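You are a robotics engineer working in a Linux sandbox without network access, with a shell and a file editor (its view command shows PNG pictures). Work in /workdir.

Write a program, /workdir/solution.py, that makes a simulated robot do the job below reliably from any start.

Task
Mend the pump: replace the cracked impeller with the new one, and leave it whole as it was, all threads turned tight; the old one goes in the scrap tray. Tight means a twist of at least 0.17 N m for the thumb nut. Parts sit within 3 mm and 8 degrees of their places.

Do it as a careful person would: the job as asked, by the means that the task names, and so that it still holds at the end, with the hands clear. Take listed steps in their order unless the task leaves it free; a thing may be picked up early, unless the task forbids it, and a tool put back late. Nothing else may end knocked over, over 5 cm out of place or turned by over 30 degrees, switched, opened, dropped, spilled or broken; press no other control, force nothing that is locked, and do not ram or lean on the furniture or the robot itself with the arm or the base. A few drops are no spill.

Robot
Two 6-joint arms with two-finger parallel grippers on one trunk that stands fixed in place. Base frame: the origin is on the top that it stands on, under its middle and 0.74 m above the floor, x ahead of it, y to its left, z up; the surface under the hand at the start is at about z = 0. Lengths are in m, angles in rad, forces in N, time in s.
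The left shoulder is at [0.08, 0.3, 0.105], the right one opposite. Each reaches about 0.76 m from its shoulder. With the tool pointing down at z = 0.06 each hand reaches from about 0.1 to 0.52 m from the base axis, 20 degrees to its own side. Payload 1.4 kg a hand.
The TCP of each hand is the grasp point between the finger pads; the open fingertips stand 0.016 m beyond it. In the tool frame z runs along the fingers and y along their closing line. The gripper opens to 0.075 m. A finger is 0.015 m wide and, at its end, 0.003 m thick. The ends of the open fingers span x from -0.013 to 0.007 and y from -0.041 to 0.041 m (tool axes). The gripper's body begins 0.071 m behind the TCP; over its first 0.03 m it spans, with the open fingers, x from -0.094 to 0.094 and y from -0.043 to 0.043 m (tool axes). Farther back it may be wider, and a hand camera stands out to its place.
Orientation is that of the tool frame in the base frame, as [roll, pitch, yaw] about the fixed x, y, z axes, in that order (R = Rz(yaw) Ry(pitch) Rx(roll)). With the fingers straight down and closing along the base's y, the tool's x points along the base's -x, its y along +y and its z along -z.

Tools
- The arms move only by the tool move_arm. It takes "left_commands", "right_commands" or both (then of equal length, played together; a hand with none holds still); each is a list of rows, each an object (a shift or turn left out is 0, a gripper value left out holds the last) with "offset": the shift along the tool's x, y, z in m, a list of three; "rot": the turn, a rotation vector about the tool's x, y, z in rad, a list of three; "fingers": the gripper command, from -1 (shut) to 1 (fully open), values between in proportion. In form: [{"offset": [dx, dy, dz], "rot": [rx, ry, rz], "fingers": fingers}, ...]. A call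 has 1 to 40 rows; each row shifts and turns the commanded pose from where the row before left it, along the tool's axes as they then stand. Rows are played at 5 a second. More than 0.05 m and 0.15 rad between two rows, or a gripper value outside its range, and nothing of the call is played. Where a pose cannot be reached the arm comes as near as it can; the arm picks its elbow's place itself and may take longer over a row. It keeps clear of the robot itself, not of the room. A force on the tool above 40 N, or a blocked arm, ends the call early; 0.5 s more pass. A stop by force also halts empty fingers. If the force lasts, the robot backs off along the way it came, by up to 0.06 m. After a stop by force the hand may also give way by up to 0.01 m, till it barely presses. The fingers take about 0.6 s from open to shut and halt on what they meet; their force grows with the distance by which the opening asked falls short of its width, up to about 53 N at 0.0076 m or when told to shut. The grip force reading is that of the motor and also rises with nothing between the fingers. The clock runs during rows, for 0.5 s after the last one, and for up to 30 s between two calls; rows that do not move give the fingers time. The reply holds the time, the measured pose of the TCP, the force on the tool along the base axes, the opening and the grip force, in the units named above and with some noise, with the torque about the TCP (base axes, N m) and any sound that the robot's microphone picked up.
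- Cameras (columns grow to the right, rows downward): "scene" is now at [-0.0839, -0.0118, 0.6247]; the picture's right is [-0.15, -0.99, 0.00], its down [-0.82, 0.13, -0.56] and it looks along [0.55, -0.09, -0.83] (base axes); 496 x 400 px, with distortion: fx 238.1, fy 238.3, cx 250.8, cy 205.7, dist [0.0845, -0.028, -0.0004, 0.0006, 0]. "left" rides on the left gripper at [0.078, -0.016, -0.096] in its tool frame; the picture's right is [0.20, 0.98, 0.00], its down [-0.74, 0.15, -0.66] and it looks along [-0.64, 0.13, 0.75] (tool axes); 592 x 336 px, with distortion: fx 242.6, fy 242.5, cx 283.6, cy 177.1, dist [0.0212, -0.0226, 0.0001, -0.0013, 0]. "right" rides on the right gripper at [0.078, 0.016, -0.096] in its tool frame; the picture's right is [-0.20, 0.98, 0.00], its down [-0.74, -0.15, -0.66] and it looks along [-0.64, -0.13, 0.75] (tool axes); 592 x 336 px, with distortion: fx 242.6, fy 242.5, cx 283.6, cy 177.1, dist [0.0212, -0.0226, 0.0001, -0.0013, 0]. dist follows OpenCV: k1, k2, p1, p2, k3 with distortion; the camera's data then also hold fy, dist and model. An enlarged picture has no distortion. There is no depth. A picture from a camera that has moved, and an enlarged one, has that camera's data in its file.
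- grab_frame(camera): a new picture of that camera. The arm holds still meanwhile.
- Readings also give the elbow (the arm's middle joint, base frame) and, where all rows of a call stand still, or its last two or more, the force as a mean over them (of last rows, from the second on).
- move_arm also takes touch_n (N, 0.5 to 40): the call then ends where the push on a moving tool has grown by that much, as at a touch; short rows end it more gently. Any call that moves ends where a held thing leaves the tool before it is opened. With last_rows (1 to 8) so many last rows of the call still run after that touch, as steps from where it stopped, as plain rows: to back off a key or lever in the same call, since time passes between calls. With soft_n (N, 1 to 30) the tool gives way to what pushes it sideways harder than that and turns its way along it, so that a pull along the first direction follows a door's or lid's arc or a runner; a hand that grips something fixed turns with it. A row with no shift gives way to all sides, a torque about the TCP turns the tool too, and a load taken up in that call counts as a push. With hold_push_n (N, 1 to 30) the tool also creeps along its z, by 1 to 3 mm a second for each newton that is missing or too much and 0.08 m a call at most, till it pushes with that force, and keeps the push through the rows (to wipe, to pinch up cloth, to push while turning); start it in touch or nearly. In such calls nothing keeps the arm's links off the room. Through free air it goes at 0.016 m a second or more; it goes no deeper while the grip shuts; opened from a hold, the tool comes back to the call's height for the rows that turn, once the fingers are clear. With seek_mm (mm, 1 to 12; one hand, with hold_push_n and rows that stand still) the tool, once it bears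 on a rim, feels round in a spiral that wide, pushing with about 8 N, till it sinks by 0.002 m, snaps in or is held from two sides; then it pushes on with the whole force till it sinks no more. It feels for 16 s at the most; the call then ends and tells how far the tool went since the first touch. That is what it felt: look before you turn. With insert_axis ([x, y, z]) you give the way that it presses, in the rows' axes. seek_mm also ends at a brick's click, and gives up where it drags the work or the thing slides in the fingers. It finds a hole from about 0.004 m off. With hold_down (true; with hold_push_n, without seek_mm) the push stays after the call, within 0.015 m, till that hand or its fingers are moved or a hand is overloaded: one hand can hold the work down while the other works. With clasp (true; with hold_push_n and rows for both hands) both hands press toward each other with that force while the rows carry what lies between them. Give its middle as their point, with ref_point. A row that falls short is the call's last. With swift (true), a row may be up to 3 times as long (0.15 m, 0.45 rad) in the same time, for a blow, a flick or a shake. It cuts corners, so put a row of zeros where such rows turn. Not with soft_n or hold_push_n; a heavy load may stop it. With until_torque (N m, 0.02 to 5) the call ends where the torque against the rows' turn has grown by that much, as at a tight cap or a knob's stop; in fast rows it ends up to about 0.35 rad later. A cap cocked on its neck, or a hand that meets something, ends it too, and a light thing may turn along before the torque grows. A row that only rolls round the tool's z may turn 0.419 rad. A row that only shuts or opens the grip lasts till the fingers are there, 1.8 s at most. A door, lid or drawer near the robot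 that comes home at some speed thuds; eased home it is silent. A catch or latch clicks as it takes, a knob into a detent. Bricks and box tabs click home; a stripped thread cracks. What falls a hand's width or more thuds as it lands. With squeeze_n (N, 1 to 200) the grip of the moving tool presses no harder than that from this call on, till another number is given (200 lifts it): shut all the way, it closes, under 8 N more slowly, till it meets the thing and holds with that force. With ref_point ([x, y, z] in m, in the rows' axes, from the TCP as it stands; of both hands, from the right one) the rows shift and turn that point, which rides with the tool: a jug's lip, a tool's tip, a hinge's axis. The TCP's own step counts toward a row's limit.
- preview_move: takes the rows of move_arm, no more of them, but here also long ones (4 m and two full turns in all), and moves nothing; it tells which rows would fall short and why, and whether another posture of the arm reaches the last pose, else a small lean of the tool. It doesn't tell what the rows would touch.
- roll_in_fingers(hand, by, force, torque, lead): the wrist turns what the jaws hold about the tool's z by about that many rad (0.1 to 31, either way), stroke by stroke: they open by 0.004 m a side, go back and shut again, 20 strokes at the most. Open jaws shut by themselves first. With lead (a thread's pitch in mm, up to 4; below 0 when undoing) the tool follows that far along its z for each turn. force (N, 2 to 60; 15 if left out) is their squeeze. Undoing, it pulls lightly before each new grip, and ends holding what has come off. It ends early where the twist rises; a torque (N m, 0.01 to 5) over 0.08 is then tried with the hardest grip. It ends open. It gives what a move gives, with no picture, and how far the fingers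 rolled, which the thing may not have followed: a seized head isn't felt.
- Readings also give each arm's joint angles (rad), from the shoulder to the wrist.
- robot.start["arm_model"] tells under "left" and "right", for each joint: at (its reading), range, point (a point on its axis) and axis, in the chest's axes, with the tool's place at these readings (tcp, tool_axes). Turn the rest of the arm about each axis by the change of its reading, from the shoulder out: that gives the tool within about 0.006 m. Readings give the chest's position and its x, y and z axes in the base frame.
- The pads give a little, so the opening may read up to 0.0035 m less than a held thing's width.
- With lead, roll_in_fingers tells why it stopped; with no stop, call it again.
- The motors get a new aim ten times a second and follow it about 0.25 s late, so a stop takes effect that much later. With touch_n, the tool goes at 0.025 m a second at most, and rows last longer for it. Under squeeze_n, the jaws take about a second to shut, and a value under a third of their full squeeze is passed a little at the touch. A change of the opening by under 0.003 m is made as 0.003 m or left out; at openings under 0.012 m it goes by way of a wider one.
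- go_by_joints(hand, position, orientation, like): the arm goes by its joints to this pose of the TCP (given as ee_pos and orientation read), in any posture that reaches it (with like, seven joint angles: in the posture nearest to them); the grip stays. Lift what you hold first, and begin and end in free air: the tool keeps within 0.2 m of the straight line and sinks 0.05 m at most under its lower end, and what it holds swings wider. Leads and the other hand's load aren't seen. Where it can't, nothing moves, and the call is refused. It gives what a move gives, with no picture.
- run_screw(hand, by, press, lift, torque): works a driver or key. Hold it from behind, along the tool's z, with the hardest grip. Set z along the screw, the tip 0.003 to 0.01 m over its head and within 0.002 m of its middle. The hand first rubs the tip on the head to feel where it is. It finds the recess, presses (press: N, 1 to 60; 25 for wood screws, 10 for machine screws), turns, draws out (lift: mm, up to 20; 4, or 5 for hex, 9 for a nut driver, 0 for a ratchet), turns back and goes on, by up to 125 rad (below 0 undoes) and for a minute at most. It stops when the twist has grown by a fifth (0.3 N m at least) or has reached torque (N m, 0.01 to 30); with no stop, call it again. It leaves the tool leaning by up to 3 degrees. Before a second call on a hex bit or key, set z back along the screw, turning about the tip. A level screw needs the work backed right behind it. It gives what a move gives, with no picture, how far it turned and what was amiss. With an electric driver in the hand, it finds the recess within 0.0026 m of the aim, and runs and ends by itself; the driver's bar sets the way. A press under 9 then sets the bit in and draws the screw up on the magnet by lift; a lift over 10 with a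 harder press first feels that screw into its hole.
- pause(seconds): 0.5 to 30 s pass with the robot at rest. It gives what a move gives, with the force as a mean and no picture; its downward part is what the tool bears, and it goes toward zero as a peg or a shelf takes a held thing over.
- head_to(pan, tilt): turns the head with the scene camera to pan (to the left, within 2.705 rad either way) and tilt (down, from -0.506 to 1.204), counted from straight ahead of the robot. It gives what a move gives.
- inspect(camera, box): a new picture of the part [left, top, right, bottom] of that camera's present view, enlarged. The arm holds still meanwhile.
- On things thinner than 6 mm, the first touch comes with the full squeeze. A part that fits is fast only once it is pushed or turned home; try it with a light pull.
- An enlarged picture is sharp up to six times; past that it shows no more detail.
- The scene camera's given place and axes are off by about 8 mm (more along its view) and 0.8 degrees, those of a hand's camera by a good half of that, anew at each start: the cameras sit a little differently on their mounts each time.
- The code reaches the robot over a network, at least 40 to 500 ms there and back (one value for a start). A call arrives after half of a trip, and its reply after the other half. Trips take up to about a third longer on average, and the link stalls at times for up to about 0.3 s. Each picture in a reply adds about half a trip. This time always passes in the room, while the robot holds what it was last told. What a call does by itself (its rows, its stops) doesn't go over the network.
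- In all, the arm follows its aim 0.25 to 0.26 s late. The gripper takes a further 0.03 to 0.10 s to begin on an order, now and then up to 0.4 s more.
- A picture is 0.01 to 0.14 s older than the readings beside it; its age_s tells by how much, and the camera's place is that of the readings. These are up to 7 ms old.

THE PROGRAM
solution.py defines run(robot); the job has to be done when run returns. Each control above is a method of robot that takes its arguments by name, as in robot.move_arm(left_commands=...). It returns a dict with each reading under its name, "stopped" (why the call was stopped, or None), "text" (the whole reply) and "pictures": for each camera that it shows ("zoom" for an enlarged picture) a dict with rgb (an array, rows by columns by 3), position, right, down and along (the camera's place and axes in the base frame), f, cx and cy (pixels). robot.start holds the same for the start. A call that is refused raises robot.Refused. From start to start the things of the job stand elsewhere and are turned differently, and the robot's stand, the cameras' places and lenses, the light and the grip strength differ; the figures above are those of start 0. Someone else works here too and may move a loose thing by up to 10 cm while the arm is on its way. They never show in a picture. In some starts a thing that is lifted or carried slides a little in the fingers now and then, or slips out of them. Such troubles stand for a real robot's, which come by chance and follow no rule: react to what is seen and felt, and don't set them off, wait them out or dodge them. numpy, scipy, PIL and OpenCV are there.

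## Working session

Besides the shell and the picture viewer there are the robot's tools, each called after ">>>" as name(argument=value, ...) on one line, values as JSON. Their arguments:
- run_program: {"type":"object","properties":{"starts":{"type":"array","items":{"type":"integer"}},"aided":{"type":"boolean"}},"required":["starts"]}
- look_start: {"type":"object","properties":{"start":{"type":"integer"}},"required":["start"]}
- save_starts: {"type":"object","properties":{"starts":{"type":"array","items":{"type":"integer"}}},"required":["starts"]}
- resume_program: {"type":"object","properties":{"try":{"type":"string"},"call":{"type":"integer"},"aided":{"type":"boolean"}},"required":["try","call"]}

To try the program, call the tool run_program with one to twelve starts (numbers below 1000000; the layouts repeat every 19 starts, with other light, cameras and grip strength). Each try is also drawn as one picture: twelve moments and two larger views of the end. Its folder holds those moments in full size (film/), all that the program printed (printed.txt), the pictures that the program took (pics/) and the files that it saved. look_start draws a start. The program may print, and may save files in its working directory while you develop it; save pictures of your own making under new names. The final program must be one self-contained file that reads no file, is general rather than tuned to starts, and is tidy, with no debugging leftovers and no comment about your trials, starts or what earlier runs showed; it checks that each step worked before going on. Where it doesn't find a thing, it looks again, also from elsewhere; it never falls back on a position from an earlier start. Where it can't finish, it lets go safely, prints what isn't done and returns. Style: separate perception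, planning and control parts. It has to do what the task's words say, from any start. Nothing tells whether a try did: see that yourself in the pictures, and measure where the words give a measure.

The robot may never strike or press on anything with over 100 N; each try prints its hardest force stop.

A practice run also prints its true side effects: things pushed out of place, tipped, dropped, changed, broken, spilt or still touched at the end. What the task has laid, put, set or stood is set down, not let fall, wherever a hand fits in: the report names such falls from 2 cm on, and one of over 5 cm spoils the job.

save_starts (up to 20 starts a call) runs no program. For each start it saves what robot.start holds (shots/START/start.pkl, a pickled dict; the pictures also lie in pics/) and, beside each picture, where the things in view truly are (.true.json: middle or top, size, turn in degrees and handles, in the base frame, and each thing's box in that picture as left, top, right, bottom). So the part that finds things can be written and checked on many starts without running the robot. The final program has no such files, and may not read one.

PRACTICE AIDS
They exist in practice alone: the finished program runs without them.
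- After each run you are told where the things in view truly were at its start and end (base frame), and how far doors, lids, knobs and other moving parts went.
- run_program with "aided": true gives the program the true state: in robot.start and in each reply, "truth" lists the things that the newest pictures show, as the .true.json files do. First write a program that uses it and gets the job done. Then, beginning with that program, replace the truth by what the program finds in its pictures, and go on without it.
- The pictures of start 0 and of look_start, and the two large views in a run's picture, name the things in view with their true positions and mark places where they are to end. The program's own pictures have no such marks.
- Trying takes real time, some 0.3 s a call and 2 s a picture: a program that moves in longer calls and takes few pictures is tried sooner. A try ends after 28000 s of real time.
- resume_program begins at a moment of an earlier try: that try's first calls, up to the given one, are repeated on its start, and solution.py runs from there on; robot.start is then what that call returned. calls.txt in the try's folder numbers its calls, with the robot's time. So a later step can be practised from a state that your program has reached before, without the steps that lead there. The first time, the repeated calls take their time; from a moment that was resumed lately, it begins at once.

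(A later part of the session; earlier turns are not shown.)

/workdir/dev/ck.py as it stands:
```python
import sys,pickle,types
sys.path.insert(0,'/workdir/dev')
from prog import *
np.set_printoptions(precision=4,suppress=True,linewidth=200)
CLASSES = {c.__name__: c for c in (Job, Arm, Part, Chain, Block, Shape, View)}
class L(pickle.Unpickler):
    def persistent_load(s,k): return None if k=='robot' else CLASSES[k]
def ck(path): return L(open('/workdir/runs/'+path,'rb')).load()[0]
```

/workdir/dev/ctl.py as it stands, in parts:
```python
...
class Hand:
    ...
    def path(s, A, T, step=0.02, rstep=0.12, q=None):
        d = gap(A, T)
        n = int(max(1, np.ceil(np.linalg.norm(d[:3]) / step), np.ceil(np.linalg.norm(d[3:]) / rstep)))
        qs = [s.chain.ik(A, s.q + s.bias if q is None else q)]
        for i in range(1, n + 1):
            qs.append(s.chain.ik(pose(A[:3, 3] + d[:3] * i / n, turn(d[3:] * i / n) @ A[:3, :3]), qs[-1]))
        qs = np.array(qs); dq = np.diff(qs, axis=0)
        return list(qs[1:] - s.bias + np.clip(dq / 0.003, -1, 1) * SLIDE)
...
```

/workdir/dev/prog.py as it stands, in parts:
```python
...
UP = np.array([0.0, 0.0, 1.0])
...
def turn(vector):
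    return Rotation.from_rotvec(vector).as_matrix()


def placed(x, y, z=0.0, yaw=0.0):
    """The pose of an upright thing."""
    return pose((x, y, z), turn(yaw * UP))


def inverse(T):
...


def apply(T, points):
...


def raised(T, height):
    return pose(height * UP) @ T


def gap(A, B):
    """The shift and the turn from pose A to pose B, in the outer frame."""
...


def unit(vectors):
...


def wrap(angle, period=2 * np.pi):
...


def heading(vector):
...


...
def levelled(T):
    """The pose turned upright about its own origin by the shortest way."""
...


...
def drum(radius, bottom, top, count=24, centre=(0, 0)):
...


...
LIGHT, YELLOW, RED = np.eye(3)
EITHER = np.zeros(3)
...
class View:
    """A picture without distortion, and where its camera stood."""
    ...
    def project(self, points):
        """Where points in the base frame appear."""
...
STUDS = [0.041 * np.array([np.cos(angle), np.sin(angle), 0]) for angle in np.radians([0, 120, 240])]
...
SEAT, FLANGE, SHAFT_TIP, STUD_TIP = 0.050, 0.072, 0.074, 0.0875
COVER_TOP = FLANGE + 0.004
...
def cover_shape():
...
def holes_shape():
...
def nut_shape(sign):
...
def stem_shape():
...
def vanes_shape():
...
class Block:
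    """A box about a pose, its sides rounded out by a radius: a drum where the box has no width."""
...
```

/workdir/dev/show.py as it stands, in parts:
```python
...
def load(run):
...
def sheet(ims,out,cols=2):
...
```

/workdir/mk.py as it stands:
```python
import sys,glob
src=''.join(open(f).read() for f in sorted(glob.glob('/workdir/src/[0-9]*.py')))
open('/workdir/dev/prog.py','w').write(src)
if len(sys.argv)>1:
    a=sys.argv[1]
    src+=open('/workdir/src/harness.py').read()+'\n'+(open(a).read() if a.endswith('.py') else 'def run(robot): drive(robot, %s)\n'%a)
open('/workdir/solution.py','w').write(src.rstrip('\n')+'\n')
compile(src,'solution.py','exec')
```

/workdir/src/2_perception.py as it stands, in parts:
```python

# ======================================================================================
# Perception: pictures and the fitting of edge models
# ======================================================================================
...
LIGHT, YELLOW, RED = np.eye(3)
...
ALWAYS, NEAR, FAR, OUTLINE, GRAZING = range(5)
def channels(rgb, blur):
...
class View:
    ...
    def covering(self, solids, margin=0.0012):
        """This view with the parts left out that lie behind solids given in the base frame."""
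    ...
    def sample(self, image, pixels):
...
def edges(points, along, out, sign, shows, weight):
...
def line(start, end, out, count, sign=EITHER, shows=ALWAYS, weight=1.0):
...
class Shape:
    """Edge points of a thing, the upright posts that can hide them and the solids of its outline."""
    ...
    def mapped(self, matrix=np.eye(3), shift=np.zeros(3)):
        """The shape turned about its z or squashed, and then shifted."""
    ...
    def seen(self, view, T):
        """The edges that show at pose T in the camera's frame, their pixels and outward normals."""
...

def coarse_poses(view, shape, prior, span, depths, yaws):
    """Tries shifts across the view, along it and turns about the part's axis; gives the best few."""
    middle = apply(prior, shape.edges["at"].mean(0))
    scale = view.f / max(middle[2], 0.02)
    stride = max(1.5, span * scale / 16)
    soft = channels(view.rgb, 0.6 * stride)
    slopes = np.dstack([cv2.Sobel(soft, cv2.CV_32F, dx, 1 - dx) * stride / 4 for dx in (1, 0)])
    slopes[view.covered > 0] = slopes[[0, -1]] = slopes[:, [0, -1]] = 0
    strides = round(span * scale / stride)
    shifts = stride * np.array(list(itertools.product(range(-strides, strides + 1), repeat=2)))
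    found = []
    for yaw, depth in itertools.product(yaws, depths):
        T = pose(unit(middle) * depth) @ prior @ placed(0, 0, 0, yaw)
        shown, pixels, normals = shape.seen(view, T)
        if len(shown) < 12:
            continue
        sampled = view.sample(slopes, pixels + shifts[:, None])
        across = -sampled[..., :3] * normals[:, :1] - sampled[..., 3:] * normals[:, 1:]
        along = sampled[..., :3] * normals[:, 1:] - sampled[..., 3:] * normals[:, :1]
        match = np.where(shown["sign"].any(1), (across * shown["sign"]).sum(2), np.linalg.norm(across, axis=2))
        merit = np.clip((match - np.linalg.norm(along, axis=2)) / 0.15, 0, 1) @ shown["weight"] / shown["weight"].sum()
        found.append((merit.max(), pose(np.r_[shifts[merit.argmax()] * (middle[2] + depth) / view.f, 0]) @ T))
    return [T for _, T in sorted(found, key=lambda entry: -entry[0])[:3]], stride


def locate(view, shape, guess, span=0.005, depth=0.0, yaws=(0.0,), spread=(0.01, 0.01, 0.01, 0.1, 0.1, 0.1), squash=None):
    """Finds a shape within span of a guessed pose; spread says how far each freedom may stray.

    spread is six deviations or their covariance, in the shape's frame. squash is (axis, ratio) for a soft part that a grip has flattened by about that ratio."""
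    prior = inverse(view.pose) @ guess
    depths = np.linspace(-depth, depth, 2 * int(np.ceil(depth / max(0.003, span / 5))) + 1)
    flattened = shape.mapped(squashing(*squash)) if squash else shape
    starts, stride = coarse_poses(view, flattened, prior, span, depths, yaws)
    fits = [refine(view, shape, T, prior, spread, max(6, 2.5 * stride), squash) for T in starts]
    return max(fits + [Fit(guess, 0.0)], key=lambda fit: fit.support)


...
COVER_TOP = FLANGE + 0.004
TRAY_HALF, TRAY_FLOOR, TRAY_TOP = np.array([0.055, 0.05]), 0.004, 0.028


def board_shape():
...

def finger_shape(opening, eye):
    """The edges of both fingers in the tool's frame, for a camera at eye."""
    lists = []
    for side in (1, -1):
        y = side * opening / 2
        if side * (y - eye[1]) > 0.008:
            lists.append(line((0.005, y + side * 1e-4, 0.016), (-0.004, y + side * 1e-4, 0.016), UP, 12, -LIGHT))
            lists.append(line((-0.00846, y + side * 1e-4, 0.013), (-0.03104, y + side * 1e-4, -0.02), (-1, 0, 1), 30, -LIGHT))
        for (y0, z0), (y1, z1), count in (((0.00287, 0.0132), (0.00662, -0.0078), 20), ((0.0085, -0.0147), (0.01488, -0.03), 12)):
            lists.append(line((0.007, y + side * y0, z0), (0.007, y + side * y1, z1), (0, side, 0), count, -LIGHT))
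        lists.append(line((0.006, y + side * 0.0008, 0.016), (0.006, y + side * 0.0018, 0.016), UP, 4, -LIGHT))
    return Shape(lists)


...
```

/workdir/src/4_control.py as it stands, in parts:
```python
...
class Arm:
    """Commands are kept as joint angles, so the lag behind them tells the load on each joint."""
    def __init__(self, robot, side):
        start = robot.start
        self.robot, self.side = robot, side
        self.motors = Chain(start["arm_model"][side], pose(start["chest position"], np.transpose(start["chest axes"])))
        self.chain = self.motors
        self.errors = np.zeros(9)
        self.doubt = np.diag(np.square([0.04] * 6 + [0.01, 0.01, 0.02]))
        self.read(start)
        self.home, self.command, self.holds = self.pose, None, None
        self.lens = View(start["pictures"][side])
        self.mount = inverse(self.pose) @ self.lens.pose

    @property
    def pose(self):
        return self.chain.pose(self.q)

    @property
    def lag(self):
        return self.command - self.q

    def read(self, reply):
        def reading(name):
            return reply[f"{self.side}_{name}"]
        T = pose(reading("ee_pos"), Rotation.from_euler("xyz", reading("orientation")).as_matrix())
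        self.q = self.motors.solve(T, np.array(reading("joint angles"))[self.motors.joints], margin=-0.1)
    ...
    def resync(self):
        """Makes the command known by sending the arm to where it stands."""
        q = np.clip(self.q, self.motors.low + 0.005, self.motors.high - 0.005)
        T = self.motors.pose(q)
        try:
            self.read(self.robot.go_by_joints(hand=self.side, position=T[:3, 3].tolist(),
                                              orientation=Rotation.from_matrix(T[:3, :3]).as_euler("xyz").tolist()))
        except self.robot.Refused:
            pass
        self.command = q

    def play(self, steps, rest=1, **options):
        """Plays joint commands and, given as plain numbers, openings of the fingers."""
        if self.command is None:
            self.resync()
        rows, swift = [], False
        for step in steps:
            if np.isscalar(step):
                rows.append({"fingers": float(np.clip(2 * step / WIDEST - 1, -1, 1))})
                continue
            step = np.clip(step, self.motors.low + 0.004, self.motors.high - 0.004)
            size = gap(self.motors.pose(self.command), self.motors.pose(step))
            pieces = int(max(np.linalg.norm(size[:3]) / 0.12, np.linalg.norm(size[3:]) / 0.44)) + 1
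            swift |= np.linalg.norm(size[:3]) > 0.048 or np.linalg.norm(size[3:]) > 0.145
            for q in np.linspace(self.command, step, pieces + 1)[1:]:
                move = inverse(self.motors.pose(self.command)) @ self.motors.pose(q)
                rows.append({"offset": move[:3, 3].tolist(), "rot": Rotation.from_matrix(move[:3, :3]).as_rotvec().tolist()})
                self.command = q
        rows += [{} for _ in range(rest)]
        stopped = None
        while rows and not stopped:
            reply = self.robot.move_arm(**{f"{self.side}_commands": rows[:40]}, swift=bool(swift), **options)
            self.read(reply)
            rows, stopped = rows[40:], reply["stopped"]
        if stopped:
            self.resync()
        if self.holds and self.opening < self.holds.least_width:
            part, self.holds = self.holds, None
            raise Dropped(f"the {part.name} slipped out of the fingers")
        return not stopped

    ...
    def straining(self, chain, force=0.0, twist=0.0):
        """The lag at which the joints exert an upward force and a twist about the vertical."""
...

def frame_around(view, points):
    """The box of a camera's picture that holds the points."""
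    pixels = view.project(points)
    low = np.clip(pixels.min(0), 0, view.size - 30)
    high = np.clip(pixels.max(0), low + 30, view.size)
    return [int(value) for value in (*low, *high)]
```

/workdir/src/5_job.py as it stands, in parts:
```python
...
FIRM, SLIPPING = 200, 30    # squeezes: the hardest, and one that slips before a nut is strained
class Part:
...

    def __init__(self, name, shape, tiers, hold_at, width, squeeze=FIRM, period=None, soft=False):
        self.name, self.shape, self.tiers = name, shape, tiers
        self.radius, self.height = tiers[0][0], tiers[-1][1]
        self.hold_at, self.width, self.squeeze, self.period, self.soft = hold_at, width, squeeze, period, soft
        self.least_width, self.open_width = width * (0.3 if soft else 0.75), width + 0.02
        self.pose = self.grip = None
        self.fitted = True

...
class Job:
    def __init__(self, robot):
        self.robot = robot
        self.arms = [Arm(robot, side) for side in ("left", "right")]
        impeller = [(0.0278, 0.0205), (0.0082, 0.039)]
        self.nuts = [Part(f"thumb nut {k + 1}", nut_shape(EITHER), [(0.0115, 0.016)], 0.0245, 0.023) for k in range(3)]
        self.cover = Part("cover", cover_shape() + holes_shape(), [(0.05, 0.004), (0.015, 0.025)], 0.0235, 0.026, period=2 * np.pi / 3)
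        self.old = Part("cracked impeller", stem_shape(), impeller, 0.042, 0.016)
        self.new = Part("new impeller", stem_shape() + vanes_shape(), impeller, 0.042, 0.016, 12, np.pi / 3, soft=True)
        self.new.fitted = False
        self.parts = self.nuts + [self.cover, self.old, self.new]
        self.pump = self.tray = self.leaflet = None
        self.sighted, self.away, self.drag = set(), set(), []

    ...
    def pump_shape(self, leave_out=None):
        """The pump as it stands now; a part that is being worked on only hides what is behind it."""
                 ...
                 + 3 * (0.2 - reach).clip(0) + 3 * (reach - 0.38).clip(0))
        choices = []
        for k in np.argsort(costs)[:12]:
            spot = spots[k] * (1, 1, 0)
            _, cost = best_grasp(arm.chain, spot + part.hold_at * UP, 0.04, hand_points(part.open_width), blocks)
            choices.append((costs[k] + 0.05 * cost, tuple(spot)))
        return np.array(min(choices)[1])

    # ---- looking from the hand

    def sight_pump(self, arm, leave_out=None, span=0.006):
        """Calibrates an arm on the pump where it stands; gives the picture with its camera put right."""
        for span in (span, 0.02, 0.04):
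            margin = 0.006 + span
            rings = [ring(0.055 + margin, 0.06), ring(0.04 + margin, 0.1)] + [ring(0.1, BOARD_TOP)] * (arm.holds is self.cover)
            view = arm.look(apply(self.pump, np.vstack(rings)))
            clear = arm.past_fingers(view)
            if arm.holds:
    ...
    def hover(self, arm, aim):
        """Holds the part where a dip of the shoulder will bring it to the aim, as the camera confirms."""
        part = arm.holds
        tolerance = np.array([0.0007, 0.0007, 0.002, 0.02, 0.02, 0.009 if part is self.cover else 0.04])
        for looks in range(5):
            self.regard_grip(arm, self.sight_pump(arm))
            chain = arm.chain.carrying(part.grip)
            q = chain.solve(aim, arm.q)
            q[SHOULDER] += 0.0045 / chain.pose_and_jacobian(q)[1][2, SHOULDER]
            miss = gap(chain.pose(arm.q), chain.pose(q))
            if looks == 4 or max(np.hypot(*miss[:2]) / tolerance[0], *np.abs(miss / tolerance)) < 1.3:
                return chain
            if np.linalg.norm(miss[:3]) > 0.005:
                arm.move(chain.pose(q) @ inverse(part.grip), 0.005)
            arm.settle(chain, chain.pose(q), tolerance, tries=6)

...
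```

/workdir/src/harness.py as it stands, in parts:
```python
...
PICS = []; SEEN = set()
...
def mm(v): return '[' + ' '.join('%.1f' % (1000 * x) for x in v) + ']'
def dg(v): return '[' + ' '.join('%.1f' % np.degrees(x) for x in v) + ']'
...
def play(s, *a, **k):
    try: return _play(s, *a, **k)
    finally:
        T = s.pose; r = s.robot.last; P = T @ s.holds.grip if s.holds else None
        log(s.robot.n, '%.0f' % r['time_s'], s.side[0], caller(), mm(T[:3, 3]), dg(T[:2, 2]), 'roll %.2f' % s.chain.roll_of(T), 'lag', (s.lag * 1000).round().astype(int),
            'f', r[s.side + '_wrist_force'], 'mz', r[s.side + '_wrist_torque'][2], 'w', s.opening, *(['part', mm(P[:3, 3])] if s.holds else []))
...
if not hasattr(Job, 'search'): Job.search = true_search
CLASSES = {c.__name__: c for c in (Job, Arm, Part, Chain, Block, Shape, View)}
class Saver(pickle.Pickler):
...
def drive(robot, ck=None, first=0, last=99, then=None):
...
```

```bash
cd /workdir && cat > /tmp/v.py <<'E'
import sys,pickle
sys.path.insert(0,'/workdir/dev')
from show import *
ims=[]
for s in (0,4,5,11,13,16):
    st=pickle.load(open('shots/%d/start.pkl'%s,'rb'))
    v=View(st['pictures']['scene'])
    import json
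    tr={t['name']:t for t in json.load(open('shots/%d/pics/000_scene.true.json'%s))['things']}
    c=v.project(np.array([.42,-.05,.05])).astype(int)
    x0,y0=max(c[0]-110,0),max(c[1]-130,0)
    im=cv2.resize(v.rgb[y0:y0+220,x0:x0+220],None,fx=3,fy=3,interpolation=cv2.INTER_CUBIC)
    L=tr['pump leaflet']; T=placed(*L['centre'][:2],0,np.radians(L['yaw']+90))@pose((-.096,0,0))
    for p in [(0,.21,0),(0,-.21,0),(.135,.21,.265),(.135,-.21,.265)]:
        q=(v.project(apply(T,np.array(p,float)))-(x0,y0)+.5)*3
        cv2.circle(im,tuple(q.astype(int)),3,(255,0,0),-1)
    ims.append(im)
sheet(ims,'/tmp/a.png',3)
E
python /tmp/v.py
```

```text
(no output)
```

View /tmp/a.png

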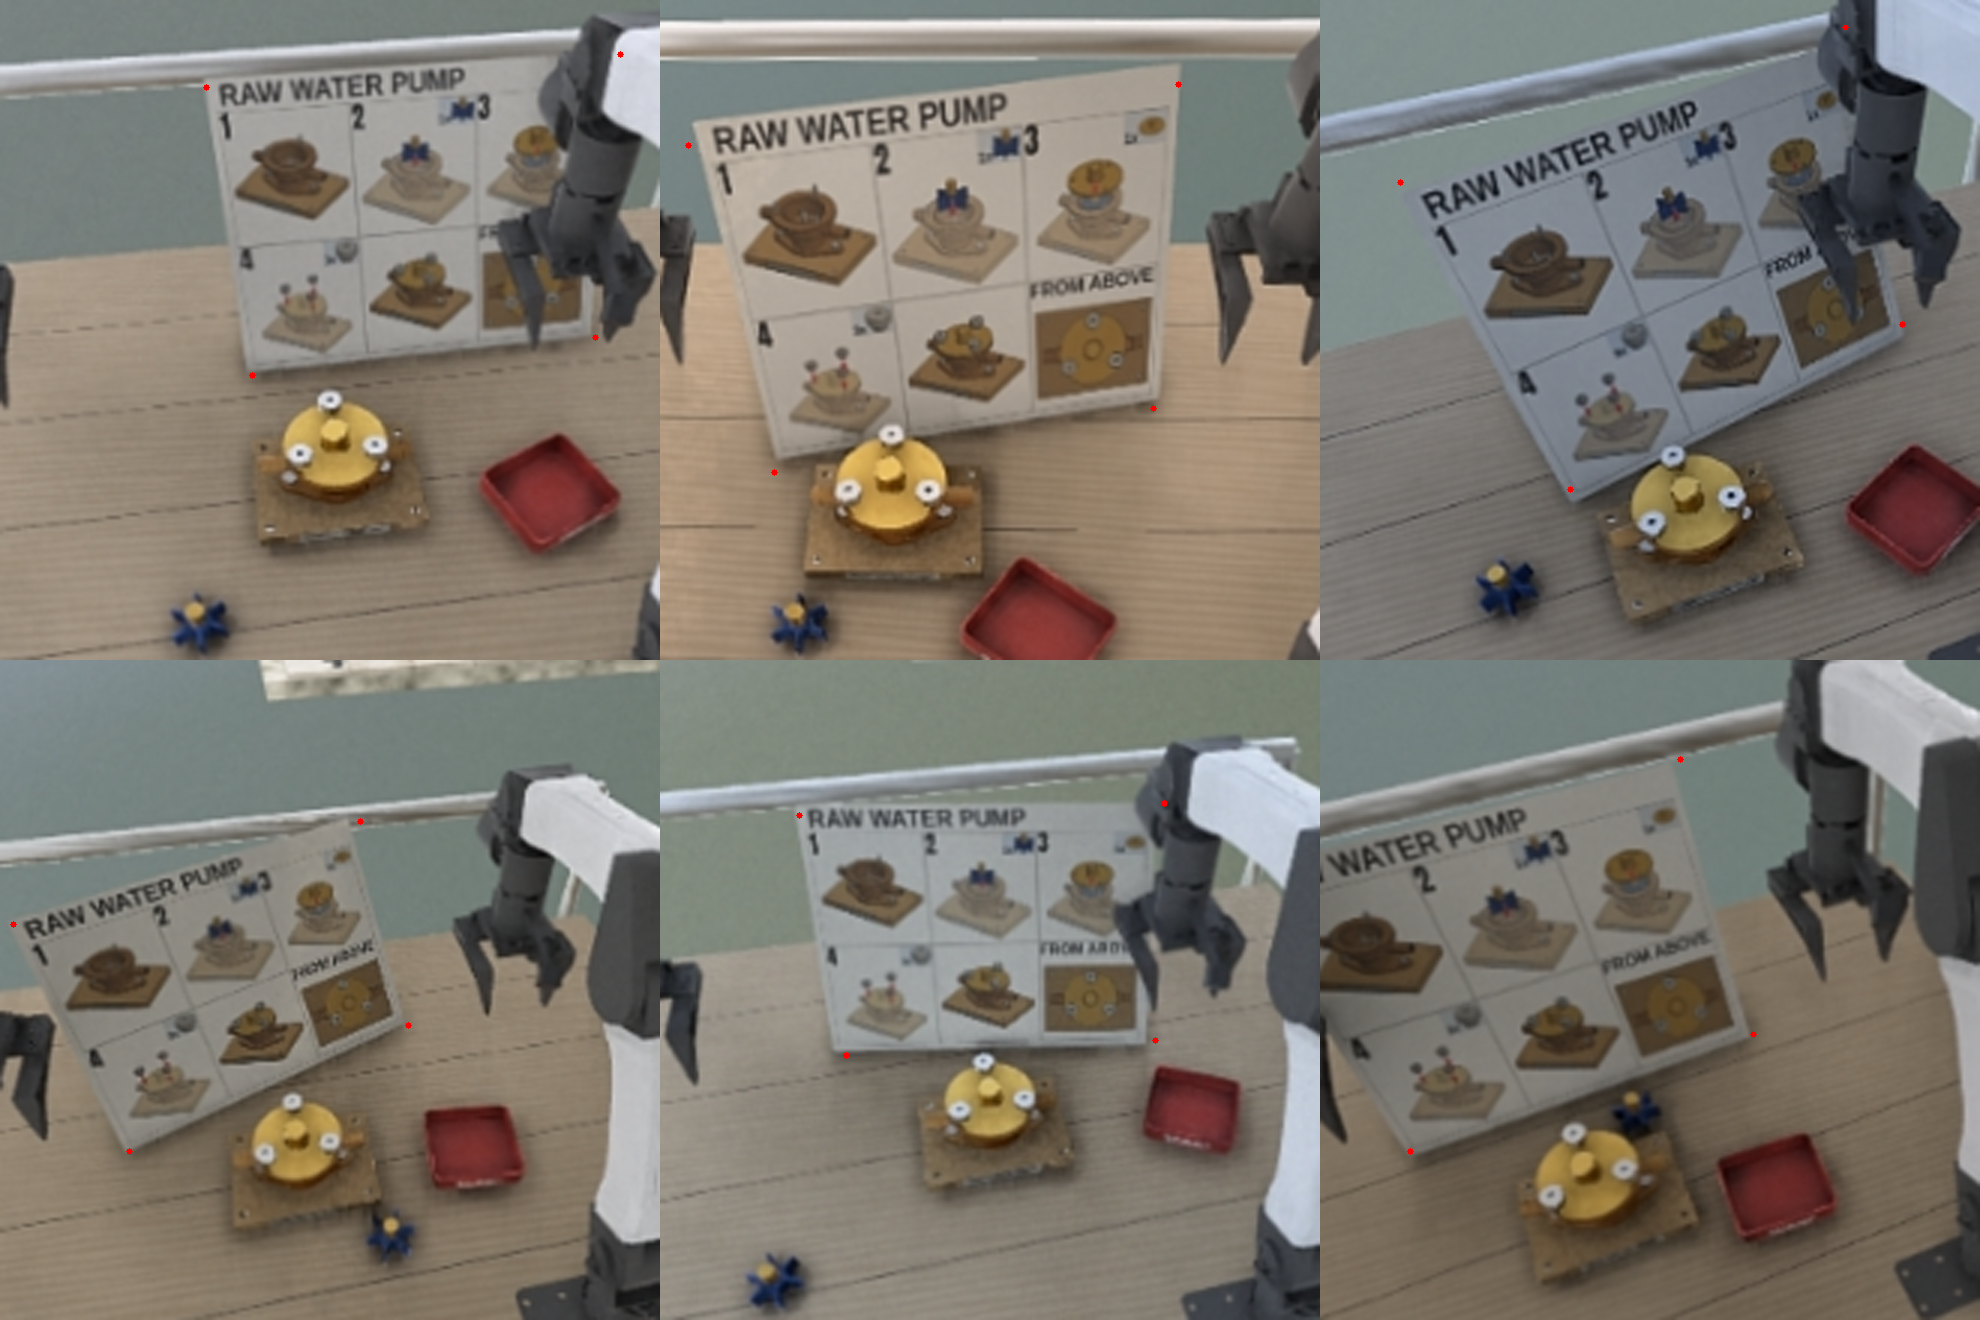

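```bash
cd /workdir && python - <<'E'
import re
p='src/2_perception.py'; s=open(p).read()
old=s[s.index('def coarse_poses('):s.index('def locate(')]
new='''def slope_image(view, stride):
    """The slopes of a picture's channels, to the right and downward, smoothed for steps of stride pixels."""
    soft = channels(view.rgb, 0.6 * stride)
    slopes = np.dstack([cv2.Sobel(soft, cv2.CV_32F, dx, 1 - dx) * stride / 4 for dx in (1, 0)])
    slopes[view.covered > 0] = slopes[[0, -1]] = slopes[:, [0, -1]] = 0
    return slopes


def likeness(shown, normals, slopes):
    """How well edges agree (0 to 1) with the slopes found under them, for each of many placements."""
    across = -slopes[..., :3] * normals[..., :1] - slopes[..., 3:] * normals[..., 1:]
    along = slopes[..., :3] * normals[..., 1:] - slopes[..., 3:] * normals[..., :1]
    match = np.where(shown["sign"].any(1), (across * shown["sign"]).sum(2), np.linalg.norm(across, axis=2))
    return np.clip((match - np.linalg.norm(along, axis=2)) / 0.15, 0, 1) @ shown["weight"] / shown["weight"].sum()


def coarse_poses(view, shape, prior, span, depths, yaws):
    """Tries shifts across the view, along it and turns about the part's axis; gives the best few."""
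    middle = apply(prior, shape.edges["at"].mean(0))
    scale = view.f / max(middle[2], 0.02)
    stride = max(1.5, span * scale / 16)
    slopes = slope_image(view, stride)
    strides = round(span * scale / stride)
    shifts = stride * np.array(list(itertools.product(range(-strides, strides + 1), repeat=2)))
    found = []
    for yaw, depth in itertools.product(yaws, depths):
        T = pose(unit(middle) * depth) @ prior @ placed(0, 0, 0, yaw)
        shown, pixels, normals = shape.seen(view, T)
        if len(shown) >= 12:
            merit = likeness(shown, normals, view.sample(slopes, pixels + shifts[:, None]))
            found.append((merit.max(), pose(np.r_[shifts[merit.argmax()] * (middle[2] + depth) / view.f, 0]) @ T))
    return [T for _, T in sorted(found, key=lambda entry: -entry[0])[:3]], stride


'''
s=s.replace(old,new)
s=s.replace('''    spread is six deviations or their covariance, in the shape's frame. squash is (axis, ratio) for a soft part that a grip has flattened by about that ratio."""''','''    spread is six deviations or their covariance, in the shape's frame. squash is (axis, ratio)
    for a soft part that a grip has flattened by about that ratio."""''')
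s=s.replace('''# ======================================================================================
# Perception: the shapes of the parts''','''def table_grid(step, height=0.0):
    """Points over the part of the table that is searched, as rows along x and columns along y."""
    x, y = np.meshgrid(np.arange(0.02, 0.62, step), np.arange(-0.48, 0.48, step), indexing="ij")
    return np.dstack([x, y, np.full_like(x, height)])


def blobs(view, colour, radius, height):
    """Where patches of a colour and size stand out from the table: (strength, place), strongest first."""
    grid = table_grid(radius / 8, height)
    pixels = view.project(grid)
    shown = np.all((pixels > 0) & (pixels < view.size - 1), axis=2) & (view.sample(view.covered, pixels) == 0)
    if not shown.any():
        return []
    value = view.sample(view.channels @ colour, pixels)
    value = np.where(shown, value - np.median(value[shown]), 0).astype(np.float32)
    strength = cv2.GaussianBlur(value, (0, 0), 4) - cv2.GaussianBlur(value, (0, 0), 10).clip(0) * 1.5
    peaks = shown & (strength > 0.05) & (strength == cv2.dilate(strength, np.ones((17, 17))))
    return sorted(zip(strength[peaks], grid[peaks] * (1, 1, 0)), key=lambda blob: -blob[0])


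def sweep_table(view, shape, yaws):
    """The best place and turn on the table for a large flat shape that hides none of its own edges."""
    spots, slopes, found = table_grid(0.012).reshape(-1, 3), slope_image(view, 4), []
    for yaw in yaws:
        shown = shape.mapped(turn(yaw * UP)).edges
        pixels, beside = (view.project(spots[:, None] + shown["at"] + 1e-3 * k * shown["along"]) for k in (0, 1))
        normals = unit(beside - pixels)[..., ::-1] * (1, -1)
        normals *= np.sign((normals * (pixels - pixels.mean(1, keepdims=True))).sum(2, keepdims=True))
        merit = likeness(shown, normals, view.sample(slopes, pixels))
        found.append((merit.max(), placed(*spots[merit.argmax()], yaw)))
    return max(found, key=lambda entry: entry[0])[1]


# ======================================================================================
# Perception: the shapes of the parts''')
s=s.replace('''def finger_shape(''','''def tray_shape():
    corners = np.array([(x, y, z) for x, y in TRAY_HALF * [(1, 1), (-1, 1), (-1, -1), (1, -1)] for z in (0.001, TRAY_TOP)])
    lists = [line(0.9 * start + 0.1 * end, 0.1 * start + 0.9 * end, unit((start + end) * (1, 1, 0)), 20, RED, OUTLINE)
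             for start, end in zip(corners, np.roll(corners, 2, axis=0))]
    return Shape(lists, solids=[corners])


def leaflet_shape():
    """The outline of the leaflet, which leans back from its foot along x."""
    lists = [line(LEAFLET[0], LEAFLET[1], (-1, 0, 0), 24, -YELLOW), line(LEAFLET[2], LEAFLET[3], UP, 12)]
    return Shape(lists + [line(LEAFLET[k], LEAFLET[k + 2], LEAFLET[k], 12) for k in (0, 1)])


def finger_shape(''')
s=s.replace('''TRAY_HALF, TRAY_FLOOR, TRAY_TOP = np.array([0.055, 0.05]), 0.004, 0.028
''','''TRAY_HALF, TRAY_FLOOR, TRAY_TOP = np.array([0.055, 0.05]), 0.004, 0.028
LEAFLET = np.array([(x, y, z) for x, z in ((0, 0), (0.135, 0.265)) for y in (-0.21, 0.21)])
''')
open(p,'w').write(s)
E
python mk.py "last=14"; cat > /tmp/v.py <<'E'
import sys,pickle,json,time
sys.path.insert(0,'/workdir/dev')
from show import *
np.set_printoptions(precision=3,suppress=True,linewidth=200)
for s in range(19):
    st=pickle.load(open('shots/%d/start.pkl'%s,'rb'))
    v=View(st['pictures']['scene'])
    tr={t['name']:t for t in json.load(open('shots/%d/pics/000_scene.true.json'%s))['things']}
    L=tr['pump leaflet']; T=placed(*L['centre'][:2],0,np.radians(L['yaw']+90))@pose((-.096,0,0))
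    t=time.time()
    G=sweep_table(v,leaflet_shape(),np.radians(np.arange(-60,61,4)))
    f=locate(v,leaflet_shape(),G,0.015,spread=(.02,.02,.008,.014,.014,.1))
    d=gap(T,f.pose); out='%2d leaf %.2f %s %.1f %.1fs |'%(s,f.support,(d[:3]*1000).round(),np.degrees(d[5]),time.time()-t)
    v2=v.covering([apply(f.pose,LEAFLET)])
    for name,c,r,h in (('pump cover',YELLOW,.05,.076),('scrap tray',RED,.055,.014),('new impeller',-YELLOW,.025,.015)):
        b=blobs(v2,c,r,h); e=[np.linalg.norm(p[:2]-tr[name]['centre'][:2]) for _,p in b]; k=int(np.argmin(e))
        out+=' %s #%d %.0fmm %.2f/%.2f'%(name[:4],k,e[k]*1000,b[k][0],max([x[0] for i,x in enumerate(b) if i!=k]+[0]))
    print(out)
E
python /tmp/v.py
```

```text
 0 leaf 0.61 [ 5.  5. -3.] -0.5 2.2s | pump #0 23mm 0.16/0.09 scra #0 13mm 0.56/0.09 new  #0 5mm 0.19/0.05
 1 leaf 0.58 [36. 13. -1.] 0.1 2.1s | pump #0 22mm 0.14/0.09 scra #0 28mm 0.51/0.00 new  #0 13mm 0.25/0.00
 2 leaf 0.61 [ 9.  4. 16.] 1.1 2.2s | pump #0 16mm 0.16/0.05 scra #0 23mm 0.49/0.07 new  #0 0mm 0.21/0.00
 3 leaf 0.66 [-2.  5.  6.] 0.7 2.1s | pump #0 7mm 0.15/0.05 scra #0 10mm 0.50/0.00 new  #0 10mm 0.24/0.07
 4 leaf 0.73 [10. -3.  5.] -0.7 2.1s | pump #0 10mm 0.17/0.00 scra #0 12mm 0.48/0.00 new  #0 6mm 0.19/0.00
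 5 leaf 0.53 [-16.   3.  -6.] 0.5 2.1s | pump #0 23mm 0.17/0.10 scra #0 10mm 0.56/0.06 new  #0 29mm 0.24/0.10
 6 leaf 0.57 [-14.  15.   4.] -0.5 2.1s | pump #0 25mm 0.15/0.06 scra #0 13mm 0.54/0.07 new  #0 20mm 0.24/0.10
 7 leaf 0.63 [-21.  -9.   2.] -0.3 2.1s | pump #0 24mm 0.15/0.08 scra #0 16mm 0.55/0.07 new  #0 28mm 0.25/0.10
 8 leaf 0.62 [-7. -4.  2.] 0.4 2.1s | pump #0 23mm 0.17/0.07 scra #0 6mm 0.55/0.09 new  #0 17mm 0.22/0.08
 9 leaf 0.74 [-5.  5.  2.] 1.0 2.2s | pump #0 17mm 0.17/0.06 scra #0 7mm 0.51/0.05 new  #0 17mm 0.26/0.08
10 leaf 0.63 [-9. 14. 11.] 0.2 2.2s | pump #0 37mm 0.19/0.07 scra #0 13mm 0.52/0.11 new  #0 8mm 0.23/0.05
11 leaf 0.66 [ 1.  4. -1.] 1.0 2.2s | pump #0 11mm 0.15/0.07 scra #0 10mm 0.53/0.06 new  #0 13mm 0.19/0.07
12 leaf 0.62 [-0. 12.  3.] -0.4 2.2s | pump #0 12mm 0.15/0.11 scra #0 11mm 0.54/0.06 new  #0 12mm 0.23/0.07
13 leaf 0.63 [-1. 16.  2.] -2.5 2.2s | pump #0 31mm 0.14/0.09 scra #0 12mm 0.56/0.08 new  #0 11mm 0.21/0.06
14 leaf 0.75 [-2.  6. 10.] 1.6 2.2s | pump #0 23mm 0.17/0.08 scra #0 16mm 0.53/0.09 new  #0 12mm 0.24/0.07
15 leaf 0.64 [-8.  4.  3.] -0.1 2.2s | pump #0 11mm 0.16/0.06 scra #0 1mm 0.52/0.00 new  #0 14mm 0.22/0.09
16 leaf 0.68 [ 0.  3. -9.] 0.5 2.2s | pump #0 10mm 0.18/0.05 scra #0 4mm 0.52/0.05 new  #0 19mm 0.32/0.07
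17 leaf 0.69 [ 8. -5.  8.] 1.2 2.1s | pump #0 7mm 0.15/0.08 scra #0 32mm 0.53/0.08 new  #0 11mm 0.19/0.00
18 leaf 0.48 [ 32. -10.  -0.] 5.4 2.1s | pump #0 16mm 0.16/0.00 scra #0 27mm 0.47/0.07 new  #0 9mm 0.21/0.00
```

```bash
cd /workdir && grep corrected runs/016_start0/log.txt | awk 'NR<=4 || NR%8==0' | cut -c1-150; grep corrected runs/022_start0/log.txt | tail -2; python - <<'E'
import pickle,numpy as np
st=pickle.load(open('/workdir/shots/0/start.pkl','rb'))
print(st['arm_model']['left']['point'],st['arm_model']['left']['range'])
for s in range(19):
    st=pickle.load(open('/workdir/shots/%d/start.pkl'%s,'rb')); p=st['pictures']['scene']
    print(s,np.round(p['position'],3),round(p['f']),st['head pan, tilt'],st['left_ee_pos'],st['right_ee_pos'])
E
```

```text
   corrected [0.7 5.5 -1.0] [0.1 -2.0 1.3] bias [0.9 0.0 -0.1 -1.4 1.3 -0.3] [-2.9 0.0] [0.0]
   corrected [-0.1 -0.1 0.3] [-0.1 -0.0 -0.0] bias [0.9 0.0 -0.1 -1.4 1.4 -0.3] [-3.0 0.1] [0.0]
   corrected [-3.2 -2.7 0.8] [-0.0 -0.1 0.2] bias [-0.1 -0.0 -0.1 -1.3 1.4 -1.8] [-7.8 7.3] [-0.4]
   corrected [1.0 -1.8 -0.5] [-0.1 0.2 -0.2] bias [-0.4 0.0 -0.2 -1.3 1.4 -2.1] [-9.2 8.4] [-0.5]
   corrected [0.2 0.3 -0.3] [-0.0 -0.0 0.0] bias [-0.6 0.1 -0.4 -1.1 1.4 -2.3] [-9.9 8.6] [-0.5]
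   corrected [1.0 -1.2 0.4] [-0.1 0.2 -0.5] bias [-0.3 0.0 -0.3 -1.1 1.6 -1.8] [-9.5 5.3] [-0.3]
   corrected [-0.0 -0.0 0.0] [0.0 -0.0 0.0] bias [-0.2 0.3 -0.5 -1.3 1.5 -1.6] [-9.7 3.7] [-0.2]
   corrected [-1.8 1.9 -1.4] [-1.8 -1.0 -0.1] bias [0.6 1.2 -1.4 -1.3 1.8 -0.8] [-11.0 0.4] [-0.3]
   corrected [-0.1 -0.3 -0.3] [-0.0 0.1 0.0] bias [1.5 1.7 -2.6 -1.3 2.2 0.2] [-11.3 -5.9] [-0.5]
   corrected [0.5 -0.2 0.3] [-0.0 -0.1 -0.0] bias [1.3 1.7 -2.6 -1.3 1.9 0.2] [-11.3 -5.9] [-0.5]
   corrected [-0.6 0.6 0.1] [-0.0 0.0 0.1] bias [1.3 1.7 -2.6 -1.3 1.9 0.2] [-11.3 -5.9] [-0.5]
   corrected [1.8 -1.3 0.2] [-0.1 -0.1 -0.3] bias [0.3 0.3 -0.3 -1.2 1.8 -1.2] [-9.4 3.4] [-0.2]
   corrected [-1.3 2.1 1.0] [0.2 -0.1 0.3] bias [0.4 0.3 -0.3 -1.2 1.8 -1.2] [-9.3 3.3] [-0.2]
[[0.06, 0.3, -0.0409], [0.08, 0.2998, 0.0], [0.08, 0.2998, 0.0], [0.1909, 0.2989, 0.2396], [0.4426, 0.2969, 0.2558], [0.4813, 0.2966, 0.1814], [0.4415, 0.2967, 0.1465]] [[-2.58309, 3.01942], [-1.53589, 2.05949], [0.0, 0.0], [0.03491, 3.05433], [-1.53589, 1.53589], [0.03491, 3.10669], [-2.05949, 2.05949]]
0 [-0.084 -0.012  0.625] 238 [-0.154, 0.977] [0.3961, 0.2961, 0.121] [0.3961, -0.2952, 0.1246]
1 [-0.084 -0.025  0.628] 198 [-0.316, 0.929] [0.3933, 0.2952, 0.1224] [0.3966, -0.2957, 0.1241]
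2 [-0.089  0.016  0.621] 215 [0.216, 1.031] [0.3971, 0.2952, 0.1208] [0.3973, -0.2955, 0.1242]
3 [-0.086  0.002  0.622] 253 [0.024, 1.016] [0.3975, 0.2956, 0.1193] [0.3034, -0.2957, 0.1273]
4 [-0.091  0.     0.616] 238 [0.0, 1.091] [0.3961, 0.2952, 0.1206] [0.3964, -0.2955, 0.1243]
5 [-0.093 -0.026  0.62 ] 242 [-0.372, 1.042] [0.3982, 0.2956, 0.1141] [0.3965, -0.2951, 0.1243]
6 [-0.082 -0.027  0.631] 205 [-0.33, 0.892] [0.3965, 0.2948, 0.1207] [0.3987, -0.295, 0.124]
7 [-0.086 -0.014  0.622] 234 [-0.182, 1.009] [0.3967, 0.2956, 0.1269] [0.3046, -0.2957, 0.1273]
8 [-0.082  0.     0.626] 240 [0.003, 0.958] [0.3972, 0.2949, 0.1271] [0.3987, -0.2965, 0.1289]
9 [-0.089  0.003  0.619] 219 [0.045, 1.059] [0.3968, 0.2952, 0.123] [0.397, -0.2961, 0.1246]
10 [-0.092  0.006  0.616] 200 [0.094, 1.091] [0.3959, 0.2953, 0.1211] [0.3969, -0.2953, 0.1244]
11 [-0.076 -0.016  0.636] 191 [-0.194, 0.841] [0.3041, 0.2958, 0.1405] [0.3966, -0.2951, 0.1241]
12 [-0.089 -0.042  0.632] 208 [-0.541, 0.89] [0.3975, 0.2947, 0.1255] [0.3041, -0.2958, 0.1268]
13 [-0.081 -0.019  0.63 ] 203 [-0.237, 0.913] [0.397, 0.2945, 0.1211] [0.3963, -0.2953, 0.1245]
14 [-0.091 -0.017  0.619] 257 [-0.241, 1.054] [0.3966, 0.2952, 0.1219] [0.3969, -0.2954, 0.1244]
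15 [-0.092 -0.003  0.616] 208 [-0.044, 1.103] [0.3944, 0.2953, 0.1248] [0.3044, -0.296, 0.1273]
16 [-0.096 -0.028  0.618] 212 [-0.41, 1.066] [0.3987, 0.2951, 0.1161] [0.3982, -0.2946, 0.1254]
17 [-0.093 -0.015  0.617] 229 [-0.216, 1.086] [0.3968, 0.2953, 0.1218] [0.393, -0.2955, 0.1254]
18 [-0.097  0.017  0.614] 196 [0.258, 1.136] [0.3968, 0.2953, 0.1194] [0.3988, -0.295, 0.1242]
```

```bash
cd /workdir && python - <<'E'
p='src/4_control.py'; s=open(p).read()
s=s.replace('''        self.home, self.command, self.holds = self.pose, None, None
''','''        self.home, self.command, self.sent, self.holds = self.pose, None, None, None
''')
s=s.replace('''        self.command = q

    def play(''','''        self.command = self.sent = q

    def play(''')
s=s.replace('''        rows, swift = [], False
        for step in steps:''','''        rows, swift = [], False
        sag = self.straining(self.chain, self.holds.weight if self.holds else 0)
        for step in steps:''')
s=s.replace('''            step = np.clip(step, self.motors.low + 0.004, self.motors.high - 0.004)
            size = gap(self.motors.pose(self.command), self.motors.pose(step))''','''            self.command, step = step, np.clip(step + sag, self.motors.low + 0.004, self.motors.high - 0.004)
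            size = gap(self.motors.pose(self.sent), self.motors.pose(step))''')
s=s.replace('''            for q in np.linspace(self.command, step, pieces + 1)[1:]:
                move = inverse(self.motors.pose(self.command)) @ self.motors.pose(q)''','''            for q in np.linspace(self.sent, step, pieces + 1)[1:]:
                move = inverse(self.motors.pose(self.sent)) @ self.motors.pose(q)''')
s=s.replace('''                self.command = q
        rows +=''','''                self.sent = q
        rows +=''')
s=s.replace('''    @property
    def lag(self):
        return self.command - self.q

''','')
s=s.replace("np.square([0.04] * 6 + [0.01, 0.01, 0.02])","np.square([0.02] * 3 + [0.04] * 3 + [0.015, 0.015, 0.02])")
s=s.replace('''def frame_around(''','''class Head:
    """The scene camera."""

    def __init__(self, robot):
        self.robot, self.mount = robot, np.eye(4)
        self.lens = View(robot.start["pictures"]["scene"])

    def look(self, points=None):
        """A picture from the head, enlarged on the given points."""
        if points is None:
            self.lens = View(self.robot.grab_frame(camera="scene")["pictures"]["scene"])
        view = copy.copy(self.lens)
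        if points is not None:
            view.pose = view.pose @ self.mount
            view = View(self.robot.inspect(camera="scene", box=frame_around(view, points))["pictures"]["zoom"])
        view.pose = view.pose @ self.mount
        return view

    def level(self, T):
        """Calibrates the camera on a thing seen at pose T that stands on the table; gives its pose after that."""
        camera = self.lens.pose @ self.mount
        tilt = levelled(T)[:3, :3] @ T[:3, :3].T
        fix = pose(camera[:3, 3] - tilt @ camera[:3, 3], tilt)
        fix = pose(-camera[:3, 2] * (fix @ T)[2, 3] / camera[2, 2]) @ fix
        self.mount = inverse(self.lens.pose) @ fix @ camera
        return fix @ T


def frame_around(''')
open(p,'w').write(s)

p='src/harness.py'; s=open(p).read()
s=s.replace("(s.lag * 1000)","((s.sent - s.q) * 1000)").replace("(Job, Arm, Part,","(Job, Arm, Head, Part,")
open(p,'w').write(s)
p='dev/ck.py'; s=open(p).read()
s=s.replace("(Job, Arm, Part,","(Job, Arm, Head, Part,")
open(p,'w').write(s)

p='src/5_job.py'; s=open(p).read()
s=s.replace('''    def __init__(self, name, shape, tiers, hold_at, width, squeeze=FIRM, period=None, soft=False):
        self.name, self.shape, self.tiers = name, shape, tiers''','''    def __init__(self, name, shape, colour, tiers, hold_at, width, squeeze=FIRM, period=None, soft=False, weight=0.0):
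        self.name, self.shape, self.colour, self.tiers, self.weight = name, shape, colour, tiers, weight''')
s=s.replace('nut_shape(EITHER), [(0.0115','nut_shape(EITHER), -YELLOW, [(0.0115')
s=s.replace('holes_shape(), [(0.05, 0.004), (0.015, 0.025)], 0.0235, 0.026, period=2 * np.pi / 3)','holes_shape(), YELLOW, [(0.05, 0.004), (0.015, 0.025)], 0.0235, 0.026, period=2 * np.pi / 3, weight=3.0)')
s=s.replace('stem_shape(), impeller','stem_shape(), -LIGHT, impeller').replace('vanes_shape(), impeller','vanes_shape(), -YELLOW, impeller')
s=s.replace('''        self.arms = [Arm(robot, side) for side in ("left", "right")]
''','''        self.head, self.arms = Head(robot), [Arm(robot, side) for side in ("left", "right")]
''')
s=s.replace('''    # ---- looking from the hand
''','''    # ---- looking from the head

    def survey(self):
        view = self.head.look()
        guess = sweep_table(view, leaflet_shape(), np.radians(np.arange(-60, 61, 4)))
        fit = locate(view, leaflet_shape(), guess, 0.015, spread=(0.02, 0.02, 0.008, 0.014, 0.014, 0.1))
        sheet = apply(fit.pose, LEAFLET)
        for _, spot in blobs(view.covering([sheet]), YELLOW, 0.05, COVER_TOP)[:3]:
            zoom = self.head.look(spot + drum(0.12, 0, 0.06))
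            cover = locate(zoom, cover_shape(), pose(spot + FLANGE * UP), 0.04, 0.01, spread=(0.03, 0.03, 0.015, 0.014, 0.014, 1e-3))
            for nut, stud in zip(self.nuts, STUDS):
                nut.pose = pose(COVER_TOP * UP)
            pump = locate(zoom, self.pump_shape(), raised(cover.pose, -FLANGE), 0.003, yaws=np.radians(np.arange(0, 360, 5)),
                          spread=(0.03, 0.03, 0.015, 0.014, 0.014, 30))
            if pump.support > 0.4:
                self.pump = self.head.level(pump.pose)
                break
        view.pose = self.head.lens.pose @ self.head.mount
        fit = locate(view, leaflet_shape(), placed(*fit.pose[:2, 3], 0, heading(fit.pose[:3, 0])), 0.03, spread=(0.03, 0.03, 0.002, 0.004, 0.004, 0.1))
        self.leaflet = Block(fit.pose @ pose(rotation=turn([0, np.radians(27), 0])) @ pose((0.05, 0, 0.15)), (0.05, 0.21, 0.15))
        self.leaflet_pose = fit.pose
        clear = view.covering([apply(fit.pose, LEAFLET)])
        for _, spot in blobs(clear, RED, 0.055, 0.014)[:3]:
            fit = locate(self.head.look(spot + drum(0.1, 0, 0.03)), tray_shape(), pose(spot), 0.02, yaws=np.radians(np.arange(0, 180, 6)),
                         spread=(0.03, 0.03, 0.002, 0.004, 0.004, 30))
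            if fit.support > 0.5:
                self.tray = levelled(fit.pose)
                break
        for _, spot in blobs(clear, -YELLOW, 0.025, 0.015)[:3]:
            fit = locate(self.head.look(spot + drum(0.06, 0, 0.03)), self.new.shape, pose(spot), 0.02, yaws=np.radians(np.arange(0, 60, 7.5)),
                         spread=(0.03, 0.03, 0.002, 0.004, 0.004, 30))
            if fit.support > 0.4:
                self.new.pose = levelled(fit.pose)
                break

    # ---- looking from the hand
''')
s=s.replace("tolerance = np.array([0.0007, 0.0007,","tolerance = np.array([0.0008, 0.0008,")
open(p,'w').write(s)
E
cat > /tmp/e4.py <<'E'
def run(robot):
    def then(job):
        job.survey()
        tr = {t['name']: t for t in robot.start['truth']}
        at = lambda n, dy=0: placed(*tr[n]['centre'][:2], 0, np.radians(tr[n]['yaw'] + dy))
        P = at('pump cover', 90); F = P @ inverse(job.pump); d = gap(P, job.pump)
        out = ['pump', mm(d[:2]), dg(d[5:])]
        for n, T, G, per in (('tray', job.tray, at('scrap tray'), np.pi), ('new', job.new.pose, at('new impeller'), np.pi / 3), ('leaf', job.leaflet_pose, at('pump leaflet', 90) @ pose((-.096, 0, 0)), 6.28)):
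            if T is None: out += [n, None]; continue
            d = gap(G, F @ T); out += [n, mm(d[:3]), dg([wrap(d[5], per)])]
        print(*out, [round(p['support'], 2) for p in PICS])
    drive(robot, first=99, then=then)
E
python mk.py /tmp/e4.py
```

```text
(no output)
```

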